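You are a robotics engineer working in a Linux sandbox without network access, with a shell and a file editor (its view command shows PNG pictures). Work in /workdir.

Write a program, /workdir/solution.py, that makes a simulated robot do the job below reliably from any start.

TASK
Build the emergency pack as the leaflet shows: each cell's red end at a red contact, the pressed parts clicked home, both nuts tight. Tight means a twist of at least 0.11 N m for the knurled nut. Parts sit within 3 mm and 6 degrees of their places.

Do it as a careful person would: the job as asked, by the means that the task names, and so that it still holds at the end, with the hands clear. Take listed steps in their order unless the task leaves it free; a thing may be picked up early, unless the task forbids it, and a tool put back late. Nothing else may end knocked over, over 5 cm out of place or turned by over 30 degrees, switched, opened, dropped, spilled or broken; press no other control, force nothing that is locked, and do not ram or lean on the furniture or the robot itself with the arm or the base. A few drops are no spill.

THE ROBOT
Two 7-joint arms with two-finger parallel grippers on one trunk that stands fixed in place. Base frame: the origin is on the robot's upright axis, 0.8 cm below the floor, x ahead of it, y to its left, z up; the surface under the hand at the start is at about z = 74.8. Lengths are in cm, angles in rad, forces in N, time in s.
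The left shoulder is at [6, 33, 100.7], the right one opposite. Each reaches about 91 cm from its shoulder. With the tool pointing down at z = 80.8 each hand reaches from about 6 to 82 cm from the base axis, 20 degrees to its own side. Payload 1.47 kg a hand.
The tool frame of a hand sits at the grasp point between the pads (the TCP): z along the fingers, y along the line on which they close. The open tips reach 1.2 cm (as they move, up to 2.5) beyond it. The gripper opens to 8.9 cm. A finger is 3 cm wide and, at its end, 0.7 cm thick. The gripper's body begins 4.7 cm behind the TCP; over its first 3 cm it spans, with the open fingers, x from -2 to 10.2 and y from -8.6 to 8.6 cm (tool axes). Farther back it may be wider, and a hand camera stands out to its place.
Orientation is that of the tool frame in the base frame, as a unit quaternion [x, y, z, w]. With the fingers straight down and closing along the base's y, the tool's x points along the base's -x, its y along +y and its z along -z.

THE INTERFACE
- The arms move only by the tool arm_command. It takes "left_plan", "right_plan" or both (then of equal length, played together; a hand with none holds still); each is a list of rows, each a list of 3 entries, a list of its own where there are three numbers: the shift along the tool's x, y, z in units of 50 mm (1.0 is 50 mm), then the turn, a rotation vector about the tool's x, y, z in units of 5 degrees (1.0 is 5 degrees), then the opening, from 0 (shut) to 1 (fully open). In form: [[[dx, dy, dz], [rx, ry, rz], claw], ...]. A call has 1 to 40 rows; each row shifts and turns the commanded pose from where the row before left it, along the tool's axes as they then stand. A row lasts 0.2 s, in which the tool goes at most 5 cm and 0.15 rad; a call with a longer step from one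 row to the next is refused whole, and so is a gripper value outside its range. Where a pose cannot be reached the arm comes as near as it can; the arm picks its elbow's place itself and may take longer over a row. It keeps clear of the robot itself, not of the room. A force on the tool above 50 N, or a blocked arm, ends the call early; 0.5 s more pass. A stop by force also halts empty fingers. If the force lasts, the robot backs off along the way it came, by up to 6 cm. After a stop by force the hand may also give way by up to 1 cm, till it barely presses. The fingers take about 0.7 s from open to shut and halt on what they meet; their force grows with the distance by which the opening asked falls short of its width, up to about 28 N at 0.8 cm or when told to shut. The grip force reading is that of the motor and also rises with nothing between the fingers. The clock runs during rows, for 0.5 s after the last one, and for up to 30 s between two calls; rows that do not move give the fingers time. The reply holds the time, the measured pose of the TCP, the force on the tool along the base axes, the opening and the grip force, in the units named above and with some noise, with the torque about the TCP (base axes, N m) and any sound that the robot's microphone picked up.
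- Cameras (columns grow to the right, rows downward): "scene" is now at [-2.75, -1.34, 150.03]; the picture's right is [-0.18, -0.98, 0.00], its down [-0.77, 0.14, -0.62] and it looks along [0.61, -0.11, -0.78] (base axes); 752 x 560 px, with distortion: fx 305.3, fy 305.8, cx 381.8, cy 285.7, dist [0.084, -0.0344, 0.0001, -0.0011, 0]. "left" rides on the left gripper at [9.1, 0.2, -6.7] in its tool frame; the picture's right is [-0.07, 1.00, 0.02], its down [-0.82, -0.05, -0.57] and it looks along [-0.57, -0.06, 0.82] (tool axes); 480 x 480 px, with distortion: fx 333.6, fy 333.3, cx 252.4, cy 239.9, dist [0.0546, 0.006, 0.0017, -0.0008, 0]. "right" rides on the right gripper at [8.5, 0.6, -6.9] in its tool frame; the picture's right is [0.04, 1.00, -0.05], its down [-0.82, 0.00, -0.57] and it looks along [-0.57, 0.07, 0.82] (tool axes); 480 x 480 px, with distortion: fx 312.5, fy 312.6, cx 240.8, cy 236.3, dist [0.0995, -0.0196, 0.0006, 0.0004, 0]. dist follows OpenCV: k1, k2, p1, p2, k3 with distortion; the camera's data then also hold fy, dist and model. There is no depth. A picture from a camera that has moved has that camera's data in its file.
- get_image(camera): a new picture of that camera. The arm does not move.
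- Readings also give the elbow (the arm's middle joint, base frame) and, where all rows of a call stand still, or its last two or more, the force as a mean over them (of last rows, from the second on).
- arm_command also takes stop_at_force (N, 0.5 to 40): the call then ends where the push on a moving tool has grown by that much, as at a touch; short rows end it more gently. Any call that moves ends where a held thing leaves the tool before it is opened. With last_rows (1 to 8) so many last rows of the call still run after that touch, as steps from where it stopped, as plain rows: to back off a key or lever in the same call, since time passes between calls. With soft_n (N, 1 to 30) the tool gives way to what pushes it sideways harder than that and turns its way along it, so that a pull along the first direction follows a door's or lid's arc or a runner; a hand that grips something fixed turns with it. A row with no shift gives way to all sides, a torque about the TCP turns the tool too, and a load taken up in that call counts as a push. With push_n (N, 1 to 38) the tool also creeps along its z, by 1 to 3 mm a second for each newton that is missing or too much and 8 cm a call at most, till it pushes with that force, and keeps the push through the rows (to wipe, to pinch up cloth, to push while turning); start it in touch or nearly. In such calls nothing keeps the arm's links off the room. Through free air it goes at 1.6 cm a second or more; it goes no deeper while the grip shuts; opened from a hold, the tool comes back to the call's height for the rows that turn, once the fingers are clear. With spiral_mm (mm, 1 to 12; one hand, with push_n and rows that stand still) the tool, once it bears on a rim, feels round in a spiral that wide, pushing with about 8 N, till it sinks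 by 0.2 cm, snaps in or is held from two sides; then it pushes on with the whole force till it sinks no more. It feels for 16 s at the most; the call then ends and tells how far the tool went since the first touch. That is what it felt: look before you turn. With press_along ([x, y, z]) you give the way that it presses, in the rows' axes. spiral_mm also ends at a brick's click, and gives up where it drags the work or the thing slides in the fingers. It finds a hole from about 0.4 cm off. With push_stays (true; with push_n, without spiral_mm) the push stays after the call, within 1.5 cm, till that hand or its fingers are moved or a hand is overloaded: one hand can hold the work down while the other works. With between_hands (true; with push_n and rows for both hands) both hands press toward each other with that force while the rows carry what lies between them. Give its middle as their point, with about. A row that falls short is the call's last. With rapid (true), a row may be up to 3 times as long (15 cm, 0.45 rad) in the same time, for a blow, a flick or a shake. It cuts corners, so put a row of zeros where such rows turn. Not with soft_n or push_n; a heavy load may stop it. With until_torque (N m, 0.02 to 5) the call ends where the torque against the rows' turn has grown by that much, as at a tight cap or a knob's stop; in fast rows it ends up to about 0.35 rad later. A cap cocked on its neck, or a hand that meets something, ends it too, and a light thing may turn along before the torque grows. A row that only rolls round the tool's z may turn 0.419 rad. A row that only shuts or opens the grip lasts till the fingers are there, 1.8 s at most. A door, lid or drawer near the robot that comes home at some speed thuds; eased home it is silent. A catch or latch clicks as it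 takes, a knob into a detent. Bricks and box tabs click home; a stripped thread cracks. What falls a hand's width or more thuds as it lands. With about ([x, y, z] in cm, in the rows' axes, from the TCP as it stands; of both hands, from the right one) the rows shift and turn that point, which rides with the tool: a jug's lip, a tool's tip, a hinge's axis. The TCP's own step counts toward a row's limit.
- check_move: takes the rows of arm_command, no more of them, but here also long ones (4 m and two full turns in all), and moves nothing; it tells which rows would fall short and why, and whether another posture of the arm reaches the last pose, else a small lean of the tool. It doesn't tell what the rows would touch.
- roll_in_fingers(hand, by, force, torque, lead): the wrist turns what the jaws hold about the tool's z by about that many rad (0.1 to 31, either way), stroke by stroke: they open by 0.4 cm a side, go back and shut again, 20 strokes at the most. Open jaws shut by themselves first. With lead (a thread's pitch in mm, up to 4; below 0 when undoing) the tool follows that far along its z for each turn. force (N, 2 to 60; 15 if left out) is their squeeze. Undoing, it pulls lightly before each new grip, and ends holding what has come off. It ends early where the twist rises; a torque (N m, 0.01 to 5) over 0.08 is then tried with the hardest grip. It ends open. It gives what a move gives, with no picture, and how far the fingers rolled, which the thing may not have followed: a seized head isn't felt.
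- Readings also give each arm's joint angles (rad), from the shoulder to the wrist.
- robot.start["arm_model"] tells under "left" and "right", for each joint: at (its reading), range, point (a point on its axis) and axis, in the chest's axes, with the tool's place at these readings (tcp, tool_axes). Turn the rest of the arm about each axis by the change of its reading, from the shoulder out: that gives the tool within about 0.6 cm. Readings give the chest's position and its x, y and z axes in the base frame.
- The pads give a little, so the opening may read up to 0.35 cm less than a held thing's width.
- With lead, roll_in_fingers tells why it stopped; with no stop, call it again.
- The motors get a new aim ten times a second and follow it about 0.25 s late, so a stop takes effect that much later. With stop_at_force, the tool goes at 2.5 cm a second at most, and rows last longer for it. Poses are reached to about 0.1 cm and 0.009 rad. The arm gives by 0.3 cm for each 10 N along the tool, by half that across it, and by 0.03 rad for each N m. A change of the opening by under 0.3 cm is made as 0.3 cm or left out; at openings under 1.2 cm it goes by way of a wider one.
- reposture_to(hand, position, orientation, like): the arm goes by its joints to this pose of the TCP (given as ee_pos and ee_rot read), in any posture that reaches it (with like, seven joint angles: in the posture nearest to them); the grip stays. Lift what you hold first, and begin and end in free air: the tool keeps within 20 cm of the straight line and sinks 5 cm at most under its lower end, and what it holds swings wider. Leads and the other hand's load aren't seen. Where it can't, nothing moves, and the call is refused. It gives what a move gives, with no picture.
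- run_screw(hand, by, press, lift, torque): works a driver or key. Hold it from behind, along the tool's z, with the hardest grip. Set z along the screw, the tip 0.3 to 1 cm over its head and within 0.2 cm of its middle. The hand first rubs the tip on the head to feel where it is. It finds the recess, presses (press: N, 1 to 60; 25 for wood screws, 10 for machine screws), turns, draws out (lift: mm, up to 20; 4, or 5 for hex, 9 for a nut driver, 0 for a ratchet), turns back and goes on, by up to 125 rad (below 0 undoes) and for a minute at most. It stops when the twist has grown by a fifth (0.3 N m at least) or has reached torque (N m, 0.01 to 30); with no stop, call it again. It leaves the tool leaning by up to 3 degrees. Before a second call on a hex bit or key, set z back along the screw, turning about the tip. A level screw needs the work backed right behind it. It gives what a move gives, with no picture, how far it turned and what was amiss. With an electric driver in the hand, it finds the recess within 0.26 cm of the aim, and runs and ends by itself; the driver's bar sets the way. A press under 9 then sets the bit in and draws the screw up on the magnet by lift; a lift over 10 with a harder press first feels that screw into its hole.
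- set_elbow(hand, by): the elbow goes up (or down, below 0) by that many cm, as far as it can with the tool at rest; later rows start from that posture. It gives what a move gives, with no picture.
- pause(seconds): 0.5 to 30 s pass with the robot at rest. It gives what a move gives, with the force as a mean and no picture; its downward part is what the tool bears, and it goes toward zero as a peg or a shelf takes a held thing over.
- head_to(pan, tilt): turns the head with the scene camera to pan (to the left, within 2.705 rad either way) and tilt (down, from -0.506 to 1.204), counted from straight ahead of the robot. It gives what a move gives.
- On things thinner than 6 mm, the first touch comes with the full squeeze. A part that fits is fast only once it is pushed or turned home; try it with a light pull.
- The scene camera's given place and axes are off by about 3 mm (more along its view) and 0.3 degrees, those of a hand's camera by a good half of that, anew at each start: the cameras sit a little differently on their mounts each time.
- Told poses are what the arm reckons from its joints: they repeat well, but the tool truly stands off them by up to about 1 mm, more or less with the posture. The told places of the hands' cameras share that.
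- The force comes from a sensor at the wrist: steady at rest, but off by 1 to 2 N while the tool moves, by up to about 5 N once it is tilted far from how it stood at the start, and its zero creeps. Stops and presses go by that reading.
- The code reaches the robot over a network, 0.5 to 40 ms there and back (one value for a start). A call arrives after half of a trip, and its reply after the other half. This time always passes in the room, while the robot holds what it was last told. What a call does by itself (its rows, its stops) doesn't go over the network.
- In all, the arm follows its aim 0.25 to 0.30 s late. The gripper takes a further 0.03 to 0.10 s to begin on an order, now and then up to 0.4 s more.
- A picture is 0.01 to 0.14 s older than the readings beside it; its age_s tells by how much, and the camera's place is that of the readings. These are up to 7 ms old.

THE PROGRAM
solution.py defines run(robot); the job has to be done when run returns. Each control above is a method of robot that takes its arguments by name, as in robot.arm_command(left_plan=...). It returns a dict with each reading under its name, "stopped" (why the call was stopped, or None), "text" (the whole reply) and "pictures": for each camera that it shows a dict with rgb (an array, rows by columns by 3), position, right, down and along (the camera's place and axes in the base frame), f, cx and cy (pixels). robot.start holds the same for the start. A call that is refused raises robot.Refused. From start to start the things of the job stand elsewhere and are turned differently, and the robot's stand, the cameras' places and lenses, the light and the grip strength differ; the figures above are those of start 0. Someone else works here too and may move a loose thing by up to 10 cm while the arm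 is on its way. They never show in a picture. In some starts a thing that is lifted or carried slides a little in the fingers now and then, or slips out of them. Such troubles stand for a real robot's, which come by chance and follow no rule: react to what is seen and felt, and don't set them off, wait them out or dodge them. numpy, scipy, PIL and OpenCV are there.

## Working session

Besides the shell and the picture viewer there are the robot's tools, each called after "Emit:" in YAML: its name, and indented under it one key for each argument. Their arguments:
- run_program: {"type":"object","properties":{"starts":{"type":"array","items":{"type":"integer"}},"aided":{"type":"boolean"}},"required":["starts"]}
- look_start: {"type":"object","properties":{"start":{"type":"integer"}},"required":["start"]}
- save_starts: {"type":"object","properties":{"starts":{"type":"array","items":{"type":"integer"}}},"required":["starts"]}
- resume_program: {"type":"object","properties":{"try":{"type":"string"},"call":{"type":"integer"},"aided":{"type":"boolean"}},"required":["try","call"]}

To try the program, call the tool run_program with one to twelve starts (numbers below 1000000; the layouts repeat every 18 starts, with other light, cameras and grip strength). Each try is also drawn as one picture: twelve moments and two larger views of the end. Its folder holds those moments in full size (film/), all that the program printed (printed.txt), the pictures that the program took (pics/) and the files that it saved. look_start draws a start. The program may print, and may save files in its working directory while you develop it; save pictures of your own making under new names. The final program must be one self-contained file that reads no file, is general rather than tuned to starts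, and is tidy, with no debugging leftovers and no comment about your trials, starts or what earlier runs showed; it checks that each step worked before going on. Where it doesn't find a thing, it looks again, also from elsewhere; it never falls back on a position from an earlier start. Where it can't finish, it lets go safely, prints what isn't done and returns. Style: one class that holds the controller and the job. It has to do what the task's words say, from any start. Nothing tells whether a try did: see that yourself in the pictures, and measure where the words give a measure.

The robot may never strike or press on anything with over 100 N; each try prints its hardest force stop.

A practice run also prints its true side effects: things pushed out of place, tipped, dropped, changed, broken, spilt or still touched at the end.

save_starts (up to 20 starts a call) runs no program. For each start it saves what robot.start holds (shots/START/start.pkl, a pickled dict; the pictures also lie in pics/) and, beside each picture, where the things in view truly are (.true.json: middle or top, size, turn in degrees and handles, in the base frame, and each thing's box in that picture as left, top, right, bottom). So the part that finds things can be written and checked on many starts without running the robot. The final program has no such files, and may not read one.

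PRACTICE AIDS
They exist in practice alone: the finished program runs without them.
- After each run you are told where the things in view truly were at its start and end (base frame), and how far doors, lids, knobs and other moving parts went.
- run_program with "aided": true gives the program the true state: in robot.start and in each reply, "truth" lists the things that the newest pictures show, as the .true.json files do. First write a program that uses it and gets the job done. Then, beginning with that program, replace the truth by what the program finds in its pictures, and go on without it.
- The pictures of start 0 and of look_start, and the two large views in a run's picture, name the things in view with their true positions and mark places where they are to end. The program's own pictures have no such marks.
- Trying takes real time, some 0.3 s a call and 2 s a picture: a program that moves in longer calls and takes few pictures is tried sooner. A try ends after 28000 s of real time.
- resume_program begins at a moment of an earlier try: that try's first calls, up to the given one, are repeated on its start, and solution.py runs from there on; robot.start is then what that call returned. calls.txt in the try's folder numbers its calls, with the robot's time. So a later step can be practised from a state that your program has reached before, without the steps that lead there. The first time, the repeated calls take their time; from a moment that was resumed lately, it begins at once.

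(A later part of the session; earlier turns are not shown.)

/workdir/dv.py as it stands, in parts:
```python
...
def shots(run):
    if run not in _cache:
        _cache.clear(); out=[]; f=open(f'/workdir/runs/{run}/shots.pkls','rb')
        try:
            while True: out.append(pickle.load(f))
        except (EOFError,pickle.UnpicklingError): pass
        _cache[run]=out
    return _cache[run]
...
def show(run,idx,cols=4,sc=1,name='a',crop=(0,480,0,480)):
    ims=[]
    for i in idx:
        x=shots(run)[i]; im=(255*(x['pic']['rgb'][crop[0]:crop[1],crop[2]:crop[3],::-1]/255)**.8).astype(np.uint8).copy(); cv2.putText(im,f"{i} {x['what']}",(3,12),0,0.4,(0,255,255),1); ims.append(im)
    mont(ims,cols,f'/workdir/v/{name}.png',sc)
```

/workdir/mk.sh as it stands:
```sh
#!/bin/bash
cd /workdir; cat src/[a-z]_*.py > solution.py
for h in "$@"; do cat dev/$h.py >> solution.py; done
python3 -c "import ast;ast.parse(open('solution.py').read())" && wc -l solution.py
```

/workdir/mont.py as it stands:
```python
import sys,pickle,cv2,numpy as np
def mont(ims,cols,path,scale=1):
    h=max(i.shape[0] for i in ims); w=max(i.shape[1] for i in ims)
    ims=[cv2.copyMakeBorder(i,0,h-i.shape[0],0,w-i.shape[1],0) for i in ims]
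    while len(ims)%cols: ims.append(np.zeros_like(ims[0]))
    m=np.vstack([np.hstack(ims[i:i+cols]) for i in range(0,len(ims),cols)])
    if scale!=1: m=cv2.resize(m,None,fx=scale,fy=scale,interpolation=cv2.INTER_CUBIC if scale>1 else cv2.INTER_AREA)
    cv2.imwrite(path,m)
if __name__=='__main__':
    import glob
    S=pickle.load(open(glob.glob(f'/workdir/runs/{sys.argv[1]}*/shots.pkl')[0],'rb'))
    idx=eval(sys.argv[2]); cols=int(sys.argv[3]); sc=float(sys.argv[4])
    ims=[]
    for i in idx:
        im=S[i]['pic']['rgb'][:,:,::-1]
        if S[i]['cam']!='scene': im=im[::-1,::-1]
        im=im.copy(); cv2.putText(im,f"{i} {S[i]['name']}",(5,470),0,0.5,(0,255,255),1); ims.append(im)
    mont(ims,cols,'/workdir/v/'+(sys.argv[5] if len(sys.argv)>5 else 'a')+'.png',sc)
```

Emit:
run_program:
  starts: [0,6,8,9,10,11,13,14,15,16,2,4]
  aided: true

```text
start 0: the program ran to its end; ended at 1301 s after 824 calls; force stops 0; side effects: none; picture: runs/021_start0/film.png
truly, at the start (base frame, cm): end cover middle [36.6, -40.0, 76.0], turned 171.0 degrees; end cover middle [49.8, 28.3, 76.0], turned -6.0 degrees; charger board middle [48.9, -27.2, 75.6], turned -105.0 degrees; plug-in fuse middle [64.1, -24.9, 75.3], turned 14.0 degrees; battery cell middle [64.0, 28.4, 76.2], turned 6.0 degrees; battery cell middle [75.6, 28.3, 75.7], turned 1.0 degrees; mains terminal middle [51.6, 17.6, 75.5], turned -76.0 degrees; lamp terminal middle [49.6, -6.0, 75.5], turned -167.0 degrees; long hood middle [70.7, 3.3, 76.6], turned 83.0 degrees; test button middle [57.7, -44.7, 75.4], turned -125.0 degrees; knurled nut middle [75.0, -37.0, 75.9], turned -26.0 degrees; knurled nut middle [49.1, -13.7, 75.9], turned 131.0 degrees; pack chassis middle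 [58.8, -6.9, 77.4], turned -91.0 degrees
truly, at the end (base frame, cm): end cover middle [36.6, -40.0, 76.0], turned 171.0 degrees; end cover middle [49.8, 28.3, 76.0], turned -6.0 degrees; mains terminal middle [58.9, 5.9, 76.9], turned -91.0 degrees; lamp terminal middle [58.6, -19.7, 76.9], turned 89.0 degrees; long hood middle [58.8, -7.4, 78.1], turned 89.0 degrees; test button middle [57.7, -44.7, 75.4], turned -125.0 degrees; knurled nut middle [75.0, -37.0, 75.9], turned -26.0 degrees; knurled nut middle [49.1, -13.7, 75.9], turned 131.0 degrees
board: dropped on purpose
cell: dropped on purpose
cell: dropped on purpose
hood: dropped on purpose
hood: it is not to be seen on the bench
hood: it is not to be seen on the bench
hood: no hand can take it where it lies
hood: no hand can take it where it lies
hood: it is not to be seen on the bench
hood: it is not to be seen on the bench
hood: no hand can take it where it lies
hood: it is not to be seen on the bench
hood: it is not to be seen on the bench
hood: it is not to be seen on the bench
hood: it is not to be seen on the bench
Stopped: the hood could not be mounted. Not done: hood, button, cover, cover, nut, nut.

start 6: the program ran to its end; ended at 1542 s after 1074 calls; force stops 0; side effects: none; picture: runs/021_start6/film.png
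truly, at the start (base frame, cm): end cover middle [52.0, -8.8, 76.0], turned 78.0 degrees; end cover middle [74.7, -3.9, 76.0], turned 171.0 degrees; charger board middle [46.4, 23.2, 75.6], turned 29.0 degrees; plug-in fuse middle [60.9, 52.6, 75.3], turned -97.0 degrees; battery cell middle [75.4, 50.7, 75.7], turned 43.0 degrees; battery cell middle [67.5, 31.0, 75.7], turned -57.0 degrees; mains terminal middle [85.1, 39.8, 75.6], turned -75.0 degrees; lamp terminal middle [47.2, -0.8, 75.6], turned -89.0 degrees; long hood middle [75.6, 14.2, 76.7], turned -86.0 degrees; test button middle [48.5, -26.8, 75.4], turned 48.0 degrees; knurled nut middle [71.2, -17.8, 75.9], turned -174.0 degrees; knurled nut middle [72.9, -24.1, 75.9], turned 45.0 degrees; pack chassis middle [63.3, 4.9, 77.4], turned -87.0 degrees
truly, at the end (base frame, cm): end cover middle [48.9, -9.6, 76.0], turned 98.0 degrees; end cover middle [74.7, -3.9, 76.0], turned 171.0 degrees; charger board middle [62.9, 12.2, 77.1], turned -87.0 degrees; plug-in fuse middle [63.4, 10.5, 77.1], turned 93.0 degrees; battery cell middle [63.3, 5.2, 77.2], turned -87.0 degrees; battery cell middle [63.7, -1.9, 77.2], turned -87.0 degrees; mains terminal middle [62.5, 17.6, 77.0], turned 93.0 degrees; lamp terminal middle [64.0, -7.9, 77.0], turned -87.0 degrees; long hood middle [55.3, 2.6, 76.6], turned -83.0 degrees; test button middle [48.5, -26.8, 75.4], turned 48.0 degrees; knurled nut middle [71.2, -17.8, 75.9], turned -174.0 degrees; knurled nut middle [72.9, -24.1, 75.9], turned 45.0 degrees
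cell: it slipped out of the fingers
cell: dropped on purpose
cell: it is not where it was seen
cell: it is not where it was seen
mains terminal: it slipped out of the fingers
mains terminal: dropped on purpose
mains terminal: it does not come to lie so that it can be mounted
hood: dropped on purpose
hood: the fingers did not close on it
hood: the fingers did not close on it
hood: the fingers did not close on it
hood: the fingers did not close on it
hood: the fingers did not close on it
hood: the fingers did not close on it
hood: the fingers did not close on it
hood: the fingers did not close on it
hood: the fingers did not close on it
hood: the fingers did not close on it
hood: the fingers did not close on it
Stopped: the hood could not be mounted. Not done: hood, button, cover, cover, nut, nut.

start 8: the program ran to its end; ended at 1975 s after 1087 calls; force stops 0; side effects: none; picture: runs/021_start8/film.png
truly, at the start (base frame, cm): end cover middle [51.5, -19.0, 74.7], turned -68.0 degrees; end cover middle [65.1, -41.5, 74.7], turned -48.0 degrees; charger board middle [52.0, 12.8, 74.3], turned 120.0 degrees; plug-in fuse middle [70.4, 38.0, 74.0], turned 86.0 degrees; battery cell middle [64.6, 26.4, 74.4], turned -72.0 degrees; battery cell middle [84.6, 30.0, 74.4], turned -80.0 degrees; mains terminal middle [55.9, 31.5, 74.3], turned 92.0 degrees; lamp terminal middle [67.9, -32.6, 74.3], turned -176.0 degrees; long hood middle [73.8, 7.2, 75.4], turned -81.0 degrees; test button middle [76.5, -10.9, 74.1], turned -101.0 degrees; knurled nut middle [73.9, -14.8, 74.6], turned 123.0 degrees; knurled nut middle [69.9, -29.1, 74.6], turned 36.0 degrees; pack chassis middle [64.2, -2.7, 76.1], turned -92.0 degrees
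truly, at the end (base frame, cm): end cover middle [64.7, 11.2, 75.8], turned 88.0 degrees; end cover middle [63.7, -16.6, 75.8], turned -91.0 degrees; long hood middle [64.2, -2.7, 76.5], turned -92.0 degrees; test button middle [64.2, -2.7, 78.2], turned -74.0 degrees; knurled nut middle [64.8, 12.2, 78.1], turned 107.0 degrees; knurled nut middle [63.6, -17.6, 78.1], turned 69.0 degrees
board: it slipped out of the fingers
fuse: it slipped out of the fingers
cell: dropped on purpose
lamp terminal: dropped on purpose
button: dropped on purpose
cover: it slipped out of the fingers
nut: dropped on purpose
nut: it slipped out of the fingers
The pack is built.

start 9: the program ran to its end; ended at 2027 s after 1160 calls; force stops 0; side effects: none; picture: runs/021_start9/film.png
truly, at the start (base frame, cm): end cover middle [76.6, -26.6, 75.3], turned -83.0 degrees; end cover middle [48.4, 28.6, 75.3], turned 77.0 degrees; charger board middle [48.0, 0.8, 74.9], turned 145.0 degrees; plug-in fuse middle [77.7, -9.5, 74.6], turned 51.0 degrees; battery cell middle [48.9, 38.7, 75.0], turned 153.0 degrees; battery cell middle [70.4, 58.8, 75.0], turned -172.0 degrees; mains terminal middle [69.2, -11.6, 74.8], turned -29.0 degrees; lamp terminal middle [78.0, 16.4, 74.8], turned 68.0 degrees; long hood middle [47.6, 9.5, 75.9], turned 38.0 degrees; test button middle [53.7, 33.0, 74.7], turned -81.0 degrees; knurled nut middle [55.5, -22.1, 75.2], turned -163.0 degrees; knurled nut middle [69.4, -21.8, 75.2], turned -179.0 degrees; pack chassis middle [64.2, 10.5, 76.7], turned -90.0 degrees
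truly, at the end (base frame, cm): end cover middle [76.6, -26.6, 75.3], turned -83.0 degrees; end cover middle [48.4, 28.6, 75.3], turned 77.0 degrees; charger board middle [47.9, -1.6, 74.9], turned -150.0 degrees; plug-in fuse middle [77.7, -9.5, 74.6], turned 51.0 degrees; battery cell middle [48.9, 38.7, 75.0], turned 153.0 degrees; battery cell middle [70.4, 58.8, 75.0], turned -172.0 degrees; mains terminal middle [69.2, -11.6, 74.8], turned -29.0 degrees; lamp terminal middle [78.0, 16.4, 74.8], turned 68.0 degrees; long hood middle [47.6, 9.5, 75.9], turned 38.0 degrees; test button middle [53.7, 33.0, 74.7], turned -81.0 degrees; knurled nut middle [55.5, -22.1, 75.2], turned -163.0 degrees; knurled nut middle [69.4, -21.8, 75.2], turned -179.0 degrees
board: dropped on purpose
board: the fingers did not close on it
board: the fingers did not close on it
board: the fingers did not close on it
board: the fingers did not close on it
board: it does not come to lie so that it can be mounted
board: it does not come to lie so that it can be mounted
board: it does not come to lie so that it can be mounted
board: it does not come to lie so that it can be mounted
board: it does not come to lie so that it can be mounted
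board: it does not come to lie so that it can be mounted
board: it does not come to lie so that it can be mounted
Stopped: the board could not be mounted. Not done: board, fuse, cell, cell, mains terminal, lamp terminal, hood, button, cover, cover, nut, nut.

start 10: the program ran to its end; ended at 1127 s after 663 calls; force stops 0; side effects: none; picture: runs/021_start10/film.png
truly, at the start (base frame, cm): end cover middle [61.1, -18.7, 74.8], turned 95.0 degrees; end cover middle [67.5, 26.4, 74.8], turned 95.0 degrees; charger board middle [68.3, -17.0, 74.5], turned 12.0 degrees; plug-in fuse middle [74.7, -29.7, 74.1], turned -52.0 degrees; battery cell middle [68.0, 51.4, 74.5], turned -148.0 degrees; mains terminal middle [47.8, 18.3, 74.4], turned -10.0 degrees; lamp terminal middle [76.7, -18.6, 74.4], turned -36.0 degrees; long hood middle [73.3, 8.6, 75.5], turned -88.0 degrees; test button middle [56.3, 35.5, 74.2], turned -171.0 degrees; knurled nut middle [79.9, -6.9, 74.7], turned -77.0 degrees; knurled nut middle [65.8, -33.2, 74.7], turned 9.0 degrees; pack chassis middle [61.9, 5.2, 76.2], turned -84.0 degrees
truly, at the end (base frame, cm): end cover middle [61.1, -18.7, 74.8], turned 95.0 degrees; end cover middle [67.5, 26.4, 74.8], turned 95.0 degrees; charger board middle [61.2, 12.5, 75.9], turned -84.0 degrees; plug-in fuse middle [61.8, 10.8, 76.0], turned -84.0 degrees; battery cell middle [61.9, 5.5, 76.0], turned -84.0 degrees; mains terminal middle [47.8, 18.3, 74.4], turned -10.0 degrees; lamp terminal middle [76.7, -18.6, 74.4], turned -36.0 degrees; long hood middle [73.3, 8.6, 75.5], turned -88.0 degrees; test button middle [56.3, 35.5, 74.2], turned -171.0 degrees; knurled nut middle [79.9, -6.9, 74.7], turned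 -77.0 degrees; knurled nut middle [65.8, -33.2, 74.7], turned 9.0 degrees
board: the fingers did not close on it
board: it slipped out of the fingers
board: dropped on purpose
cell: dropped on purpose
cell: it is not to be seen on the bench
cell: it is not to be seen on the bench
cell: it is not to be seen on the bench
cell: it is not to be seen on the bench
cell: it is not to be seen on the bench
cell: it is not to be seen on the bench
cell: it is not to be seen on the bench
cell: it is not to be seen on the bench
cell: it is not to be seen on the bench
cell: it is not to be seen on the bench
cell: it is not to be seen on the bench
cell: it is not to be seen on the bench
Stopped: the cell could not be mounted. Not done: cell, mains terminal, lamp terminal, hood, button, cover, cover, nut, nut.

start 11: the program ran to its end; ended at 2139 s after 1151 calls; force stops 0; side effects: none; picture: runs/021_start11/film.png
truly, at the start (base frame, cm): end cover middle [60.8, -21.3, 75.8], turned -114.0 degrees; end cover middle [62.1, -36.4, 75.8], turned -123.0 degrees; charger board middle [70.7, 28.0, 75.4], turned -47.0 degrees; plug-in fuse middle [71.0, -18.5, 75.1], turned -129.0 degrees; battery cell middle [51.2, 46.6, 75.5], turned 4.0 degrees; battery cell middle [67.5, 33.8, 75.5], turned 176.0 degrees; mains terminal middle [91.8, -18.8, 75.4], turned 164.0 degrees; lamp terminal middle [60.9, 27.1, 75.4], turned -49.0 degrees; long hood middle [72.3, 9.5, 76.5], turned -83.0 degrees; test button middle [49.2, 31.1, 75.2], turned 18.0 degrees; knurled nut middle [76.9, -28.6, 75.7], turned 122.0 degrees; knurled nut middle [73.7, -12.2, 75.7], turned -20.0 degrees; dusting brush middle [56.0, 81.6, 79.2], turned -85.0 degrees; spray pump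 middle [59.9, 88.5, 80.4], turned -85.0 degrees; polish bottle middle [37.0, 86.4, 79.1], turned -85.0 degrees
truly, at the end (base frame, cm): end cover middle [64.4, 18.0, 76.9], turned 96.0 degrees; end cover middle [67.0, -9.6, 76.9], turned -85.0 degrees; long hood middle [65.6, 4.2, 77.6], turned -85.0 degrees; test button middle [65.6, 4.2, 79.3], turned 24.0 degrees; knurled nut middle [67.1, -10.7, 79.2], turned -72.0 degrees; knurled nut middle [64.2, 19.0, 79.2], turned 12.0 degrees
board: dropped on purpose
board: the fingers did not close on it
fuse: dropped on purpose
cell: dropped on purpose
cell: it is not where it was seen
cell: it is not where it was seen
mains terminal: dropped on purpose
nut: dropped on purpose
The pack is built.

start 13: the program ran to its end; ended at 1949 s after 1016 calls; force stops 0; side effects: none; picture: runs/021_start13/film.png
truly, at the start (base frame, cm): end cover middle [39.2, -35.7, 75.9], turned -158.0 degrees; end cover middle [47.9, -7.1, 75.9], turned -25.0 degrees; charger board middle [44.0, 17.6, 75.5], turned -151.0 degrees; plug-in fuse middle [53.5, 16.8, 75.2], turned -82.0 degrees; battery cell middle [60.7, 24.7, 75.6], turned 117.0 degrees; battery cell middle [75.8, 32.5, 76.1], turned -84.0 degrees; mains terminal middle [64.3, -28.4, 75.4], turned 59.0 degrees; lamp terminal middle [53.2, -24.8, 75.4], turned -126.0 degrees; long hood middle [72.7, 9.3, 76.5], turned 73.0 degrees; test button middle [68.4, 41.5, 75.3], turned 35.0 degrees; knurled nut middle [51.6, 7.3, 75.8], turned -62.0 degrees; knurled nut middle [65.9, -35.4, 75.8], turned -27.0 degrees; pack chassis middle [61.0, -4.4, 77.3], turned -95.0 degrees
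truly, at the end (base frame, cm): end cover middle [59.7, -18.4, 77.0], turned -95.0 degrees; end cover middle [62.3, 9.3, 77.0], turned 84.0 degrees; long hood middle [61.0, -4.5, 77.6], turned 85.0 degrees; test button middle [61.0, -4.5, 79.4], turned -21.0 degrees; knurled nut middle [62.4, 10.4, 79.3], turned -44.0 degrees; knurled nut middle [59.6, -19.3, 79.3], turned -11.0 degrees
board: dropped on purpose
board: the fingers did not close on it
board: the fingers did not close on it
fuse: dropped on purpose
cell: dropped on purpose
cell: it is not where it was seen
cell: dropped on purpose
lamp terminal: dropped on purpose
cover: it slid in the fingers
cover: it slid in the fingers
The pack is built.

start 14: the program ran to its end; ended at 923 s after 509 calls; force stops 0; side effects: none; picture: runs/021_start14/film.png
truly, at the start (base frame, cm): end cover middle [55.2, -16.4, 75.8], turned -136.0 degrees; end cover middle [74.2, -23.3, 75.8], turned -108.0 degrees; charger board middle [52.4, 39.4, 75.5], turned 160.0 degrees; plug-in fuse middle [50.7, 2.6, 75.1], turned 176.0 degrees; battery cell middle [68.3, 31.1, 75.5], turned 148.0 degrees; battery cell middle [72.9, 39.3, 75.5], turned 64.0 degrees; mains terminal middle [46.7, 18.8, 75.4], turned -39.0 degrees; lamp terminal middle [81.1, -14.3, 75.4], turned -170.0 degrees; long hood middle [71.6, 14.1, 76.5], turned -98.0 degrees; test button middle [49.6, 47.7, 75.2], turned -38.0 degrees; knurled nut middle [69.2, -5.6, 75.7], turned -50.0 degrees; knurled nut middle [69.4, -9.5, 75.7], turned -179.0 degrees; pack chassis middle [58.4, 10.8, 77.2], turned -89.0 degrees
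truly, at the end (base frame, cm): end cover middle [55.2, -16.4, 75.8], turned -136.0 degrees; end cover middle [74.2, -23.3, 75.8], turned -108.0 degrees; charger board middle [58.3, 18.2, 76.9], turned -89.0 degrees; plug-in fuse middle [59.2, 19.1, 78.7], turned 98.0 degrees; battery cell middle [68.3, 31.1, 75.5], turned 148.0 degrees; battery cell middle [72.9, 39.3, 75.5], turned 64.0 degrees; mains terminal middle [46.7, 18.8, 75.4], turned -39.0 degrees; lamp terminal middle [81.1, -14.3, 75.4], turned -170.0 degrees; long hood middle [71.6, 14.1, 76.5], turned -98.0 degrees; test button middle [49.6, 47.7, 75.2], turned -38.0 degrees; knurled nut middle [69.2, -5.6, 75.7], turned -50.0 degrees; knurled nut middle [69.4, -9.5, 75.7], turned -179.0 degrees
board: dropped on purpose
board: it is not where it was seen
fuse: dropped on purpose
fuse: no hand can take it where it lies
fuse: it is not where it was seen
fuse: no hand can take it where it lies
fuse: it is not to be seen on the bench
fuse: it is not to be seen on the bench
fuse: there is no clear way for the arm
fuse: no hand can take it where it lies
fuse: it is not where it was seen
fuse: it is not where it was seen
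fuse: no hand can take it where it lies
fuse: it is not to be seen on the bench
Stopped: the fuse could not be mounted. Not done: fuse, cell, cell, mains terminal, lamp terminal, hood, button, cover, cover, nut, nut.

start 15: the program ran to its end; ended at 2099 s after 1221 calls; force stops 0; side effects: none; picture: runs/021_start15/film.png
truly, at the start (base frame, cm): end cover middle [73.8, 54.2, 74.9], turned -18.0 degrees; end cover middle [54.4, -13.7, 74.9], turned -5.0 degrees; charger board middle [43.1, 41.8, 74.5], turned -94.0 degrees; plug-in fuse middle [35.9, -27.7, 74.2], turned -142.0 degrees; battery cell middle [67.5, 29.6, 74.6], turned -132.0 degrees; battery cell middle [67.9, 40.0, 74.9], turned 108.0 degrees; mains terminal middle [74.3, 1.9, 74.4], turned -139.0 degrees; lamp terminal middle [54.2, -25.4, 74.4], turned 48.0 degrees; long hood middle [67.1, 10.9, 75.5], turned 101.0 degrees; test button middle [72.9, 18.8, 74.3], turned -165.0 degrees; knurled nut middle [46.5, 10.2, 74.8], turned 5.0 degrees; knurled nut middle [67.2, -7.8, 74.8], turned -70.0 degrees; pack chassis middle [57.0, 11.5, 76.3], turned -89.0 degrees
truly, at the end (base frame, cm): end cover middle [56.7, 25.5, 76.0], turned 91.0 degrees; end cover middle [57.3, -2.4, 76.0], turned -88.0 degrees; long hood middle [57.0, 11.5, 76.6], turned 91.0 degrees; test button middle [57.0, 11.5, 78.4], turned -60.0 degrees; knurled nut middle [57.3, -3.4, 78.3], turned -7.0 degrees; knurled nut middle [56.7, 26.4, 78.3], turned -122.0 degrees
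fuse: it slipped out of the fingers
mains terminal: it slipped out of the fingers
lamp terminal: dropped on purpose
button: it slipped out of the fingers
cover: dropped on purpose
nut: dropped on purpose
nut: it is not where it was seen
nut: it is not where it was seen
nut: it is not where it was seen
nut: it is not where it was seen
nut: it is not to be seen on the bench
nut: it is not where it was seen
nut: the fingers did not close on it
The pack is built.

start 16: the program ran to its end; ended at 2073 s after 1149 calls; force stops 0; side effects: none; picture: runs/021_start16/film.png
truly, at the start (base frame, cm): end cover middle [46.0, -17.3, 74.7], turned 49.0 degrees; end cover middle [67.8, -20.1, 74.7], turned -90.0 degrees; charger board middle [73.3, 18.2, 74.4], turned -107.0 degrees; plug-in fuse middle [65.5, -14.6, 74.0], turned 6.0 degrees; battery cell middle [52.7, 52.0, 74.4], turned 96.0 degrees; battery cell middle [67.0, 53.8, 74.4], turned -6.0 degrees; mains terminal middle [75.7, -22.5, 74.3], turned 44.0 degrees; lamp terminal middle [76.4, -1.4, 74.3], turned 60.0 degrees; long hood middle [38.4, 33.0, 75.4], turned -146.0 degrees; test button middle [69.0, 27.8, 74.1], turned 167.0 degrees; knurled nut middle [77.1, 6.1, 74.6], turned -79.0 degrees; knurled nut middle [47.3, -0.6, 74.6], turned -77.0 degrees; pack chassis middle [59.9, 9.2, 76.1], turned -85.0 degrees
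truly, at the end (base frame, cm): end cover middle [58.6, 22.9, 75.8], turned 95.0 degrees; end cover middle [61.1, -4.8, 75.8], turned -85.0 degrees; long hood middle [59.8, 9.1, 76.5], turned -85.0 degrees; test button middle [59.8, 9.1, 78.2], turned -108.0 degrees; knurled nut middle [58.5, 24.0, 78.1], turned -22.0 degrees; knurled nut middle [61.2, -5.7, 78.1], turned -113.0 degrees
board: dropped on purpose
cell: dropped on purpose
cell: it is not where it was seen
lamp terminal: dropped on purpose
lamp terminal: it does not come to lie so that it can be mounted
lamp terminal: it does not come to lie so that it can be mounted
button: dropped on purpose
cover: dropped on purpose
cover: the fingers did not close on it
cover: the fingers did not close on it
The pack is built.

start 2: the program ran to its end; ended at 986 s after 597 calls; force stops 0; side effects: ep button on the floor; picture: runs/021_start2/film.png
truly, at the start (base frame, cm): end cover middle [45.8, -31.8, 75.4], turned 88.0 degrees; end cover middle [50.6, -8.8, 75.4], turned 122.0 degrees; charger board middle [45.3, 33.3, 75.1], turned 166.0 degrees; plug-in fuse middle [73.3, 26.1, 74.7], turned -128.0 degrees; battery cell middle [68.7, 33.3, 75.1], turned 68.0 degrees; battery cell middle [75.2, 34.4, 75.1], turned -112.0 degrees; mains terminal middle [88.2, 36.7, 75.0], turned -34.0 degrees; lamp terminal middle [72.6, -8.6, 75.0], turned 21.0 degrees; long hood middle [70.9, 8.3, 76.1], turned -78.0 degrees; test button middle [46.6, 5.0, 74.8], turned 120.0 degrees; knurled nut middle [52.3, 12.6, 75.3], turned -38.0 degrees; knurled nut middle [66.2, -13.7, 75.3], turned -26.0 degrees; pack chassis middle [61.4, 9.7, 76.8], turned -91.0 degrees
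truly, at the end (base frame, cm): end cover middle [45.8, -31.8, 75.4], turned 88.0 degrees; end cover middle [50.6, -8.8, 75.4], turned 122.0 degrees; charger board middle [61.5, 17.1, 76.5], turned -90.0 degrees; plug-in fuse middle [61.9, 15.3, 76.6], turned 90.0 degrees; battery cell middle [61.4, 10.1, 76.6], turned -91.0 degrees; mains terminal middle [88.2, 36.7, 75.0], turned -34.0 degrees; lamp terminal middle [72.6, -8.6, 75.0], turned 21.0 degrees; long hood middle [70.9, 8.3, 76.1], turned -78.0 degrees; knurled nut middle [52.3, 12.6, 75.3], turned -38.0 degrees; knurled nut middle [66.2, -13.7, 75.3], turned -26.0 degrees
fuse: the fingers did not close on it
fuse: dropped on purpose
cell: dropped on purpose
cell: it is not to be seen on the bench
cell: there is no clear way for the arm
cell: it is not to be seen on the bench
cell: it is not to be seen on the bench
cell: it is not to be seen on the bench
cell: it is not to be seen on the bench
cell: it is not to be seen on the bench
cell: it is not to be seen on the bench
cell: it is not to be seen on the bench
cell: it is not to be seen on the bench
cell: it is not to be seen on the bench
Stopped: the cell could not be mounted. Not done: cell, mains terminal, lamp terminal, hood, button, cover, cover, nut, nut.

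start 4: the program ran to its end; ended at 1793 s after 1115 calls; force stops 0; side effects: none; picture: runs/021_start4/film.png
truly, at the start (base frame, cm): end cover middle [46.2, 4.3, 74.7], turned -88.0 degrees; end cover middle [66.6, 21.7, 74.7], turned 35.0 degrees; charger board middle [60.8, 33.4, 74.7], turned 167.0 degrees; plug-in fuse middle [47.7, 16.7, 74.0], turned -76.0 degrees; battery cell middle [68.1, -31.8, 74.4], turned 132.0 degrees; battery cell middle [74.0, 46.6, 74.5], turned 172.0 degrees; mains terminal middle [75.1, -16.7, 74.3], turned 43.0 degrees; lamp terminal middle [66.6, -13.9, 74.3], turned 35.0 degrees; long hood middle [75.2, 1.8, 75.4], turned 95.0 degrees; test button middle [73.8, 18.2, 74.1], turned 148.0 degrees; knurled nut middle [47.9, -18.1, 74.6], turned 70.0 degrees; knurled nut middle [64.8, -26.5, 74.6], turned -110.0 degrees; pack chassis middle [60.7, -1.7, 76.1], turned -90.0 degrees
truly, at the end (base frame, cm): end cover middle [59.8, -18.3, 76.2], turned -63.0 degrees; end cover middle [60.6, 12.3, 75.8], turned 90.0 degrees; lamp terminal middle [60.8, -14.5, 75.7], turned 90.0 degrees; long hood middle [60.7, -1.7, 76.5], turned 90.0 degrees; test button middle [60.7, -1.7, 78.3], turned 128.0 degrees; knurled nut middle [47.9, -18.1, 74.6], turned 70.0 degrees; knurled nut middle [64.8, -26.5, 74.6], turned -110.0 degrees
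board: dropped on purpose
fuse: it slipped out of the fingers
fuse: it slipped out of the fingers
fuse: it does not find its way into its seat
hood: it slipped out of the fingers
cover: dropped on purpose
cover: it slipped out of the fingers
cover: dropped on purpose
cover: the fingers did not close on it
cover: the fingers did not close on it
cover: the fingers did not close on it
cover: the fingers did not close on it
cover: the fingers did not close on it
cover: the fingers did not close on it
cover: the fingers did not close on it
cover: the fingers did not close on it
cover: the fingers did not close on it
cover: the fingers did not close on it
cover: the fingers did not close on it
Stopped: the cover could not be mounted. Not done: cover, nut, nut.
```

```bash
cd /workdir; grep -h DROP runs/021*/log.txt | sed 's/array//g; s/  */ /g' | cut -d' ' -f3- | sort | cut -c1-110; python3 sm.py 021 | grep -v '^  '
```

```text
DROP board [(([-5.21, -4.54, 0.75]), 17)]
DROP board [(([-6.02, 0.34, 2.35]), 24)]
DROP board [(([-6.58, 4.95, 0.69]), 10)]
DROP board [(([-7.01, -0.34, 2.19]), 18)]
DROP board [(([-7.73, 0.37, 1.68]), 0)]
DROP board [(([-8.08, 0.84, 1.87]), 16)]
DROP board [(([-8.14, 4.82, 0.81]), 22)]
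DROP board [(([-8.85, 0.68, 1.59]), 8)]
DROP button [(([ 7.72, -1.62, 4.09]), 180)]
DROP button [(([-2.64, -0.3 , 4.09]), 87)]
DROP cell [(([ -0.36, -14.7 , 0.27]), 67), (([-29.35, 4.57, 0.27]), 36)]
DROP cell [(([ -5.45, -46.55, -68.72]), 180)]
DROP cell [(([ 1.46, -42.63, -69.36]), 180), (([-0.47, -0.04, 1.74]), 0)]
DROP cell [(([-0.33, -0.03, 1.79]), 17), (([6.8 , 0.03, 2.49]), 72)]
DROP cell [(([-0.35, 0.02, 1.73]), 30), (([5.89, 0.56, 2.33]), 76)]
DROP cell [(([-29.01, -3.04, 0.3 ]), 0), (([-20.85, 18.4 , 0.3 ]), 72)]
DROP cell [(([-29.16, -0.7 , 0.28]), 0), (([-1.89, 8.36, 0.28]), 169)]
DROP cell [(([-35.23, 4.65, 0.84]), 144), (([-0.43, -3.84, 1.04]), 125)]
DROP cell [(([-43.28, -3.32, 0.1 ]), 0), (([-0.98, 0.43, 2. ]), 51)]
DROP cell [(([16.14, 19.4 , 0.34]), 40), (([-0.31, -0.11, 1.84]), 122)]
DROP cover [(([ -6.14, -14.54, 0.51]), 0), (([-20.07, 8.8 , 0.51]), 180)]
DROP cover [(([-13.9 , -0.02, 1.49]), 0), (([15.86, -1.74, 2.09]), 23)]
DROP cover [(([-13.96, -0.04, 1.69]), 0), (([18.75, 6.33, 0.59]), 180)]
DROP cover [(([16.61, -0.92, 2.01]), 27), (([-13.99, 0.02, 1.61]), 0)]
DROP fuse [(([-7.32, 4.88, 0.5 ]), 158)]
DROP fuse [(([-7.4 , 3.24, 1.17]), 111)]
DROP fuse [(([-8.2 , 0.87, 3.4 ]), 90)]
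DROP fuse [(([2.27, 5.67, 0.12]), 0)]
DROP hood [(([ 0.63, -0.04, 2.74]), 2)]
DROP hood [(([ 1.74, -8.81, 1.14]), 162)]
DROP lamp terminal [(([ 21.25, -14.75, -0.1 ]), 90)]
DROP lamp terminal [(([ 21.68, -24.41, -0.01]), 90)]
DROP lamp terminal [(([11.32, -7.06, 0.19]), 0)]
DROP lamp terminal [(([12.5 , 14.12, 0.09]), 0)]
DROP mains terminal [(([-15.47, -6.62, 0.07]), 90)]
DROP mains terminal [(([-15.88, -5.14, 0.34]), 95)]
DROP nut [(([-12. , 0.36, 4.1 ]), 40), (([19.64, 11.06, 0.4 ]), 68)]
DROP nut [(([-22.75, -7.69, 0.49]), 180), (([26.02, 6.73, 0.49]), 0)]
DROP nut [(([24.19, 4.95, 0.47]), 90), (([-14.84, -0.1 , 3.97]), 0)]
021_start0 S iRD!S iR(0,34)iL:boa+16 iR(0,-10)iiL(0,-10)iR:fus+15 iLD!S iL(0,-22)iR:cel+12 iL(0,0)iRD!S iR(22,-34)iR:cel+12 iL:mai+25 iR:lam+15 iLD!S S S !S !S S S !S S S S 824/160 t1300 end 6 real 1684
021_start10 S iR(0,0)!iiR(0,0)!S iLD!S iiL:boa+26 iiR(0,0)iL(0,-10)iL:fus+16 iLD!S iL(0,-22)iL:cel+11 S S S S S S S S S S S S 663/142 t1127 end 3 real 1660
021_start11 S iLD!S iL(0,0)!iL(0,10)iL:boa+23 iR(0,-10)iiR(0,-10)iR(0,-10)iLD!S iL(0,0)iiL(0,10)iL(0,-10)iL:fus2+19 iLD!S iL(0,10)iL:cel+11 i!S i!S iL(0,10)iR:cel+11 iR(37,62)iiLD!S iR(0,-10)iL:mai2+24 iL(0,0)iR:lam+15 iL:hoo+18 iL:but2+12 iR(0,0)iL:cov iR:cov iR(45,0)iL:nut iRD!S iiR(0,-10)iR:nut 1151/188 t2138 end 12 real 2768
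021_start13 S iLD!S iL(0,0)!iL(0,0)!iL:boa+17 iL(0,-10)iLD!S iiiiiL(0,0)iL(0,-10)iL(0,-10)iR(0,-10)iL:fus+12 iiiiiLD!S i!S iL:cel+11 iL(0,-22)iRD!S iR(0,-10)iR:cel+11 iR(0,0)iL:mai+19 iRD!S iR:lam+17 iR:hoo+19 iL:but+20 iL:cov iR!iR!iR:cov iL:nut iR:nut 1016/186 t1949 end 12 real 2674
021_start14 S iLD!S i!S iL(0,-10)iL:boa+28 iL(0,-10)iLD!S !S i!S !S S S !S ii!S i!S !S 509/114 t923 end 1 real 2191
021_start15 S iL:boa+20 iL(0,-10)iL!S iR(0,-10)iL:fus+18 iL:cel11+16 iL:cel+12 iiL(0,10)iL!S iL:mai+29 iRD!S iR(0,-10)iR:lam+13 iL:hoo+24 iL!S iL(0,-10)iL:but+13 iL:cov iRD!S iR(0,-10)iR(0,-10)iR:cov iLD!S iR(0,-10)iL:nut S i!S i!S i!S i!S S i!S iL(0,54)!iL(0,62)iR(0,-10)iiR:nut3 1221/217 t2099 end 12 real 2525
021_start16 S iLD!S iiL(0,0)iL:boa+28 iR(0,-10)iL:fus+22 iLD!S iii!S iiL(0,-22)iL:cel+12 iL:cel+11 iR(0,0)iL:mai+29 iR(0,-22)iRD!S iiiiiiiiii!iiiiiiiiii!iR(0,0)iL(0,-10)iR:lam+11 iL:hoo+30 iLD!S iiL(0,-10)iL:but+17 iL:cov iRD!S iR(0,0)!iR(0,0)!iR(0,0)iR:cov3 iL(0,-10)iL:nut iR:nut 1149/214 t2073 end 12 real 2634
021_start2 S iL:boa+18 iiL(0,-10)iL!iiLD!S iiiiiL(0,-10)iL:fus+20 iL(0,0)iL:cel+11 iLD!S S S S S S S S S S 597/126 t986 end 3 real 1419
021_start4 S iLD!S iL(0,0)iL:boa+21 iL(0,-10)iL!S iL!S iL:fus31!iL:fus3+16 iL:cel+13 iR:cel+11 iR(0,0)iL:mai2+22 iR(0,-10)iR:lam+17 iL(0,22)iL!S iL:hoo5+29 iL:but+19 iLD!S iL(0,-10)!S iiiL(0,-10)iiR(0,-10)iR(0,-10)iL:cov iRD!S iR(0,0)!iR(0,0)!iR(0,0)!iR(0,0)!iL(0,-10)!iL(0,-10)!iL(0,10)!iL(0,10)!iR(0,22)!iR(0,22)!iR(0,-22)!1115/178 t1793 end 9 real 2150
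021_start6 S iL:boa+27 iL(0,-10)iL:fus+11 iL!S iL:cel+11 iLD!S ii!S i!S iL(0,22)iL:cel+10 iiL(22,45)!S iL(0,-10)iL(0,-10)iLD!S iiiiiiiiL(0,0)iiL(0,-10)!iL:mai+24 iR:lam+15 iL(0,-10)iLD!S iiiiiiiiL(0,0)!iiiiiL(0,0)!iL!iL!iR!iiiiiiiiR(0,0)!iR!iR!iiiiiiiR(0,0)!iiiiiR(0,0)!iR(0,0)!1074/221 t1542 end 6 real 1885
021_start8 S iL!S iL:boa+14 iiL(0,-10)iL!S iL(0,-10)iL:fus+16 iL(0,-22)iRD!S iL:cel+10 iL(0,10)iR(0,-10)iR:cel+10 iL:mai+26 iRD!S iR:lam+14 iR:hoo+25 iR(45,-10)iRD!S iR(22,-10)iR(0,-10)iR:but+31 iL:cov iR!S iR(0,0)iR:cov iR(15,0)iLD!S iL(22,-10)!S iL(30,-10)iR(0,-10)iL:nut iR:nut 1087/183 t1975 end 12 real 2607
021_start9 S iLD!S iL(0,0)!iL(0,0)!iL(0,0)!iL(0,0)!iL(0,22)iR(0,0)iR(0,0)iR(0,0)iR(0,0)iR(0,0)iR(0,0)iR(0,0)iR(0,0)iR(0,0)!iR(0,0)iR(0,0)iR(0,0)iR(0,0)iR(0,0)iR(0,0)iR(0,0)iR(0,0)iR(0,0)iR(0,0)!iR(0,0)iR(0,0)iR(0,0)iR(0,0)iR(0,0)iR(0,0)iR(0,0)iR(0,0)iR(0,0)iR(0,0)!iR(0,0)iR(0,0)iR(0,0)iR(0,0)iR(0,0)iR(0,0)iR(0,0)iR(0,0)iR(0,0)iR(0,0)!iR(0,0)iR(0,0)iR(0,0)iR(0,0)iR(0,0)iR(0,0)iR(0,0)iR(0,0)iR(0,0)iR(0,0)!iiL(0,0)iL(0,0)iL(0,0)iL(0,0)iiL(0,0)iL(0,0)iR(0,0)iL(0,0)!iL(0,0)iL(0,0)iL(0,0)iL(0,0)iL(0,0)iR(0,0)iR(0,0)iR(0,0)iR(0,0)iR(0,0)!1160/168 t2027 end 0 real 2227
```

```bash
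cd /workdir && sed -n '/DROP/,$p' runs/021_start9/log.txt | grep -v elbow | sed 's/  */ /g' | cut -c1-190 | head -26; cat > x.py <<'E'
from dv import *
S=shots('021_start9')
show('021_start9',[13,20,21,28,29,30,31,33],4,1)
E
python3 x.py
```

```text
65/14 t120 DROP board [(array([-6.02, 0.34, 2.35]), 24)]
65/14 t120 TROUBLE board dropped on purpose
91/20 t152 parts hood0.72[48. 10.] cover0.98[48. 29.] cover0.84[ 77. -27.] board0.70[64. 16.] cell0.86[70. 59.] cell0.72[49. 39.] mains0.89[ 69. -12.] fuse0.92[ 77. -10.] butto0.93[54. 33.] 
97/22 t180 inspect board left (64.37,15.95,76.35 yaw -101.2 tilt 23.7) d 0.2 sc [0.86] err [-0.13 -0.41 -0.03] tyaw -101.0 ttilt 24
101/22 t190 take left move [0. 0. 0.] roll 0 to (47.80,-1.60,74.15 yaw -150.0 tilt 0.0) gape 1.8 w 4.41/2.20 g 0.0 off [0. 0. 0.] [1.62 0.03 0.85 1.63]
101/22 t190 TROUBLE board the fingers did not close on it
107/24 t197 inspect board left (64.54,16.02,76.29 yaw -98.0 tilt 23.1) d 0.2 sc [0.87] err [-0.06 -0.35 -0.06] tyaw -98.0 ttilt 23
111/24 t207 take left move [0. 0. 0.] roll 0 to (47.80,-1.60,74.15 yaw -150.0 tilt 0.0) gape 1.8 w 4.41/2.20 g 0.1 off [0. 0. 0.] [1.61 0.04 0.85 1.68]
111/24 t207 TROUBLE board the fingers did not close on it
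112/24 t209 OFF left (-0.00,-0.02,0.21 yaw -0.1 tilt 0.2) [ 0.32 0.6 -0.06 1.59 0.04 0.95 1.68]
113/24 t210 OFF left (-0.01,-0.02,0.20 yaw -0.1 tilt 0.2) [ 0.32 0.6 -0.06 1.59 0.04 0.95 1.68]
120/26 t219 inspect board left (64.65,16.21,76.16 yaw -95.2 tilt 22.5) d 0.3 sc [0.77] err [-0.15 -0.36 -0.15] tyaw -95.0 ttilt 22
124/26 t229 take left move [180. 0. 0.] roll 0 to (47.84,-1.78,74.15 yaw -120.0 tilt 0.0) gape 1.8 w 4.41/2.20 g 0.1 off [0. 0. 0.] [ 1.61 -0.03 0.85 -1.38]
124/26 t229 TROUBLE board the fingers did not close on it
130/28 t236 inspect board left (64.82,16.28,76.19 yaw -93.5 tilt 22.1) d 0.2 sc [0.75] err [-0.08 -0.29 -0.1 ] tyaw -93.0 ttilt 22
134/28 t245 take left move [180. 0. 0.] roll 0 to (47.84,-1.78,74.15 yaw -120.0 tilt 0.0) gape 1.8 w 4.41/2.20 g 0.0 off [0. 0. 0.] [ 1.6 -0.02 0.85 -1.35]
134/28 t245 TROUBLE board the fingers did not close on it
137/28 t250 OFF left (-0.01,0.05,0.21 yaw -0.1 tilt 0.1) [ 0.24 0.58 0.03 1.58 -0.02 0.98 -1.35]
143/30 t258 inspect board left (64.99,16.35,76.17 yaw -92.1 tilt 21.6) d 0.2 sc [0.86] err [-0.11 -0.32 -0.1 ] tyaw -92.0 ttilt 22
146/30 t267 take left move [ 0. 22. 0.] roll 0 to (47.84,-1.78,74.15 yaw -120.0 tilt 0.0) gape 1.8 w 2.19/2.20 g 28.1 off [ 0.03 0. -0.04] [ 1.43 -0.37 1.1 2.11]
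153/30 t279 touch 1.58 above aim [ 0.2 0.3 -0.1]
166/32 t297 inspect board right (47.99,-1.57,74.14 yaw -119.7 tilt 0.0) d 0.3 sc [0.91] err [-0.01 0.03 0.04] tyaw -120.0 ttilt 0
169/32 t304 take right move [0. 0. 0.] roll 0 to (47.84,-1.78,74.15 yaw -120.0 tilt 0.0) gape 1.8 w 2.19/2.20 g 27.7 off [-0. -0. 0.05] [ 2.01 -0.04 0.65 -0.38]
173/32 t314 touch 0.80 above aim [-0.1 -0.2 0.1]
180/34 t321 inspect board right (47.92,-1.75,74.15 yaw -120.2 tilt 0.0) d 0.1 sc [0.91] err [ 0.02 -0.05 0.05] tyaw -120.0 ttilt 0
183/34 t328 take right move [0. 0. 0.] roll 0 to (47.84,-1.78,74.15 yaw -120.0 tilt 0.0) gape 1.8 w 2.19/2.20 g 27.9 off [0.04 0. 0.12] [ 2.01 -0.04 0.65 -0.38]
```

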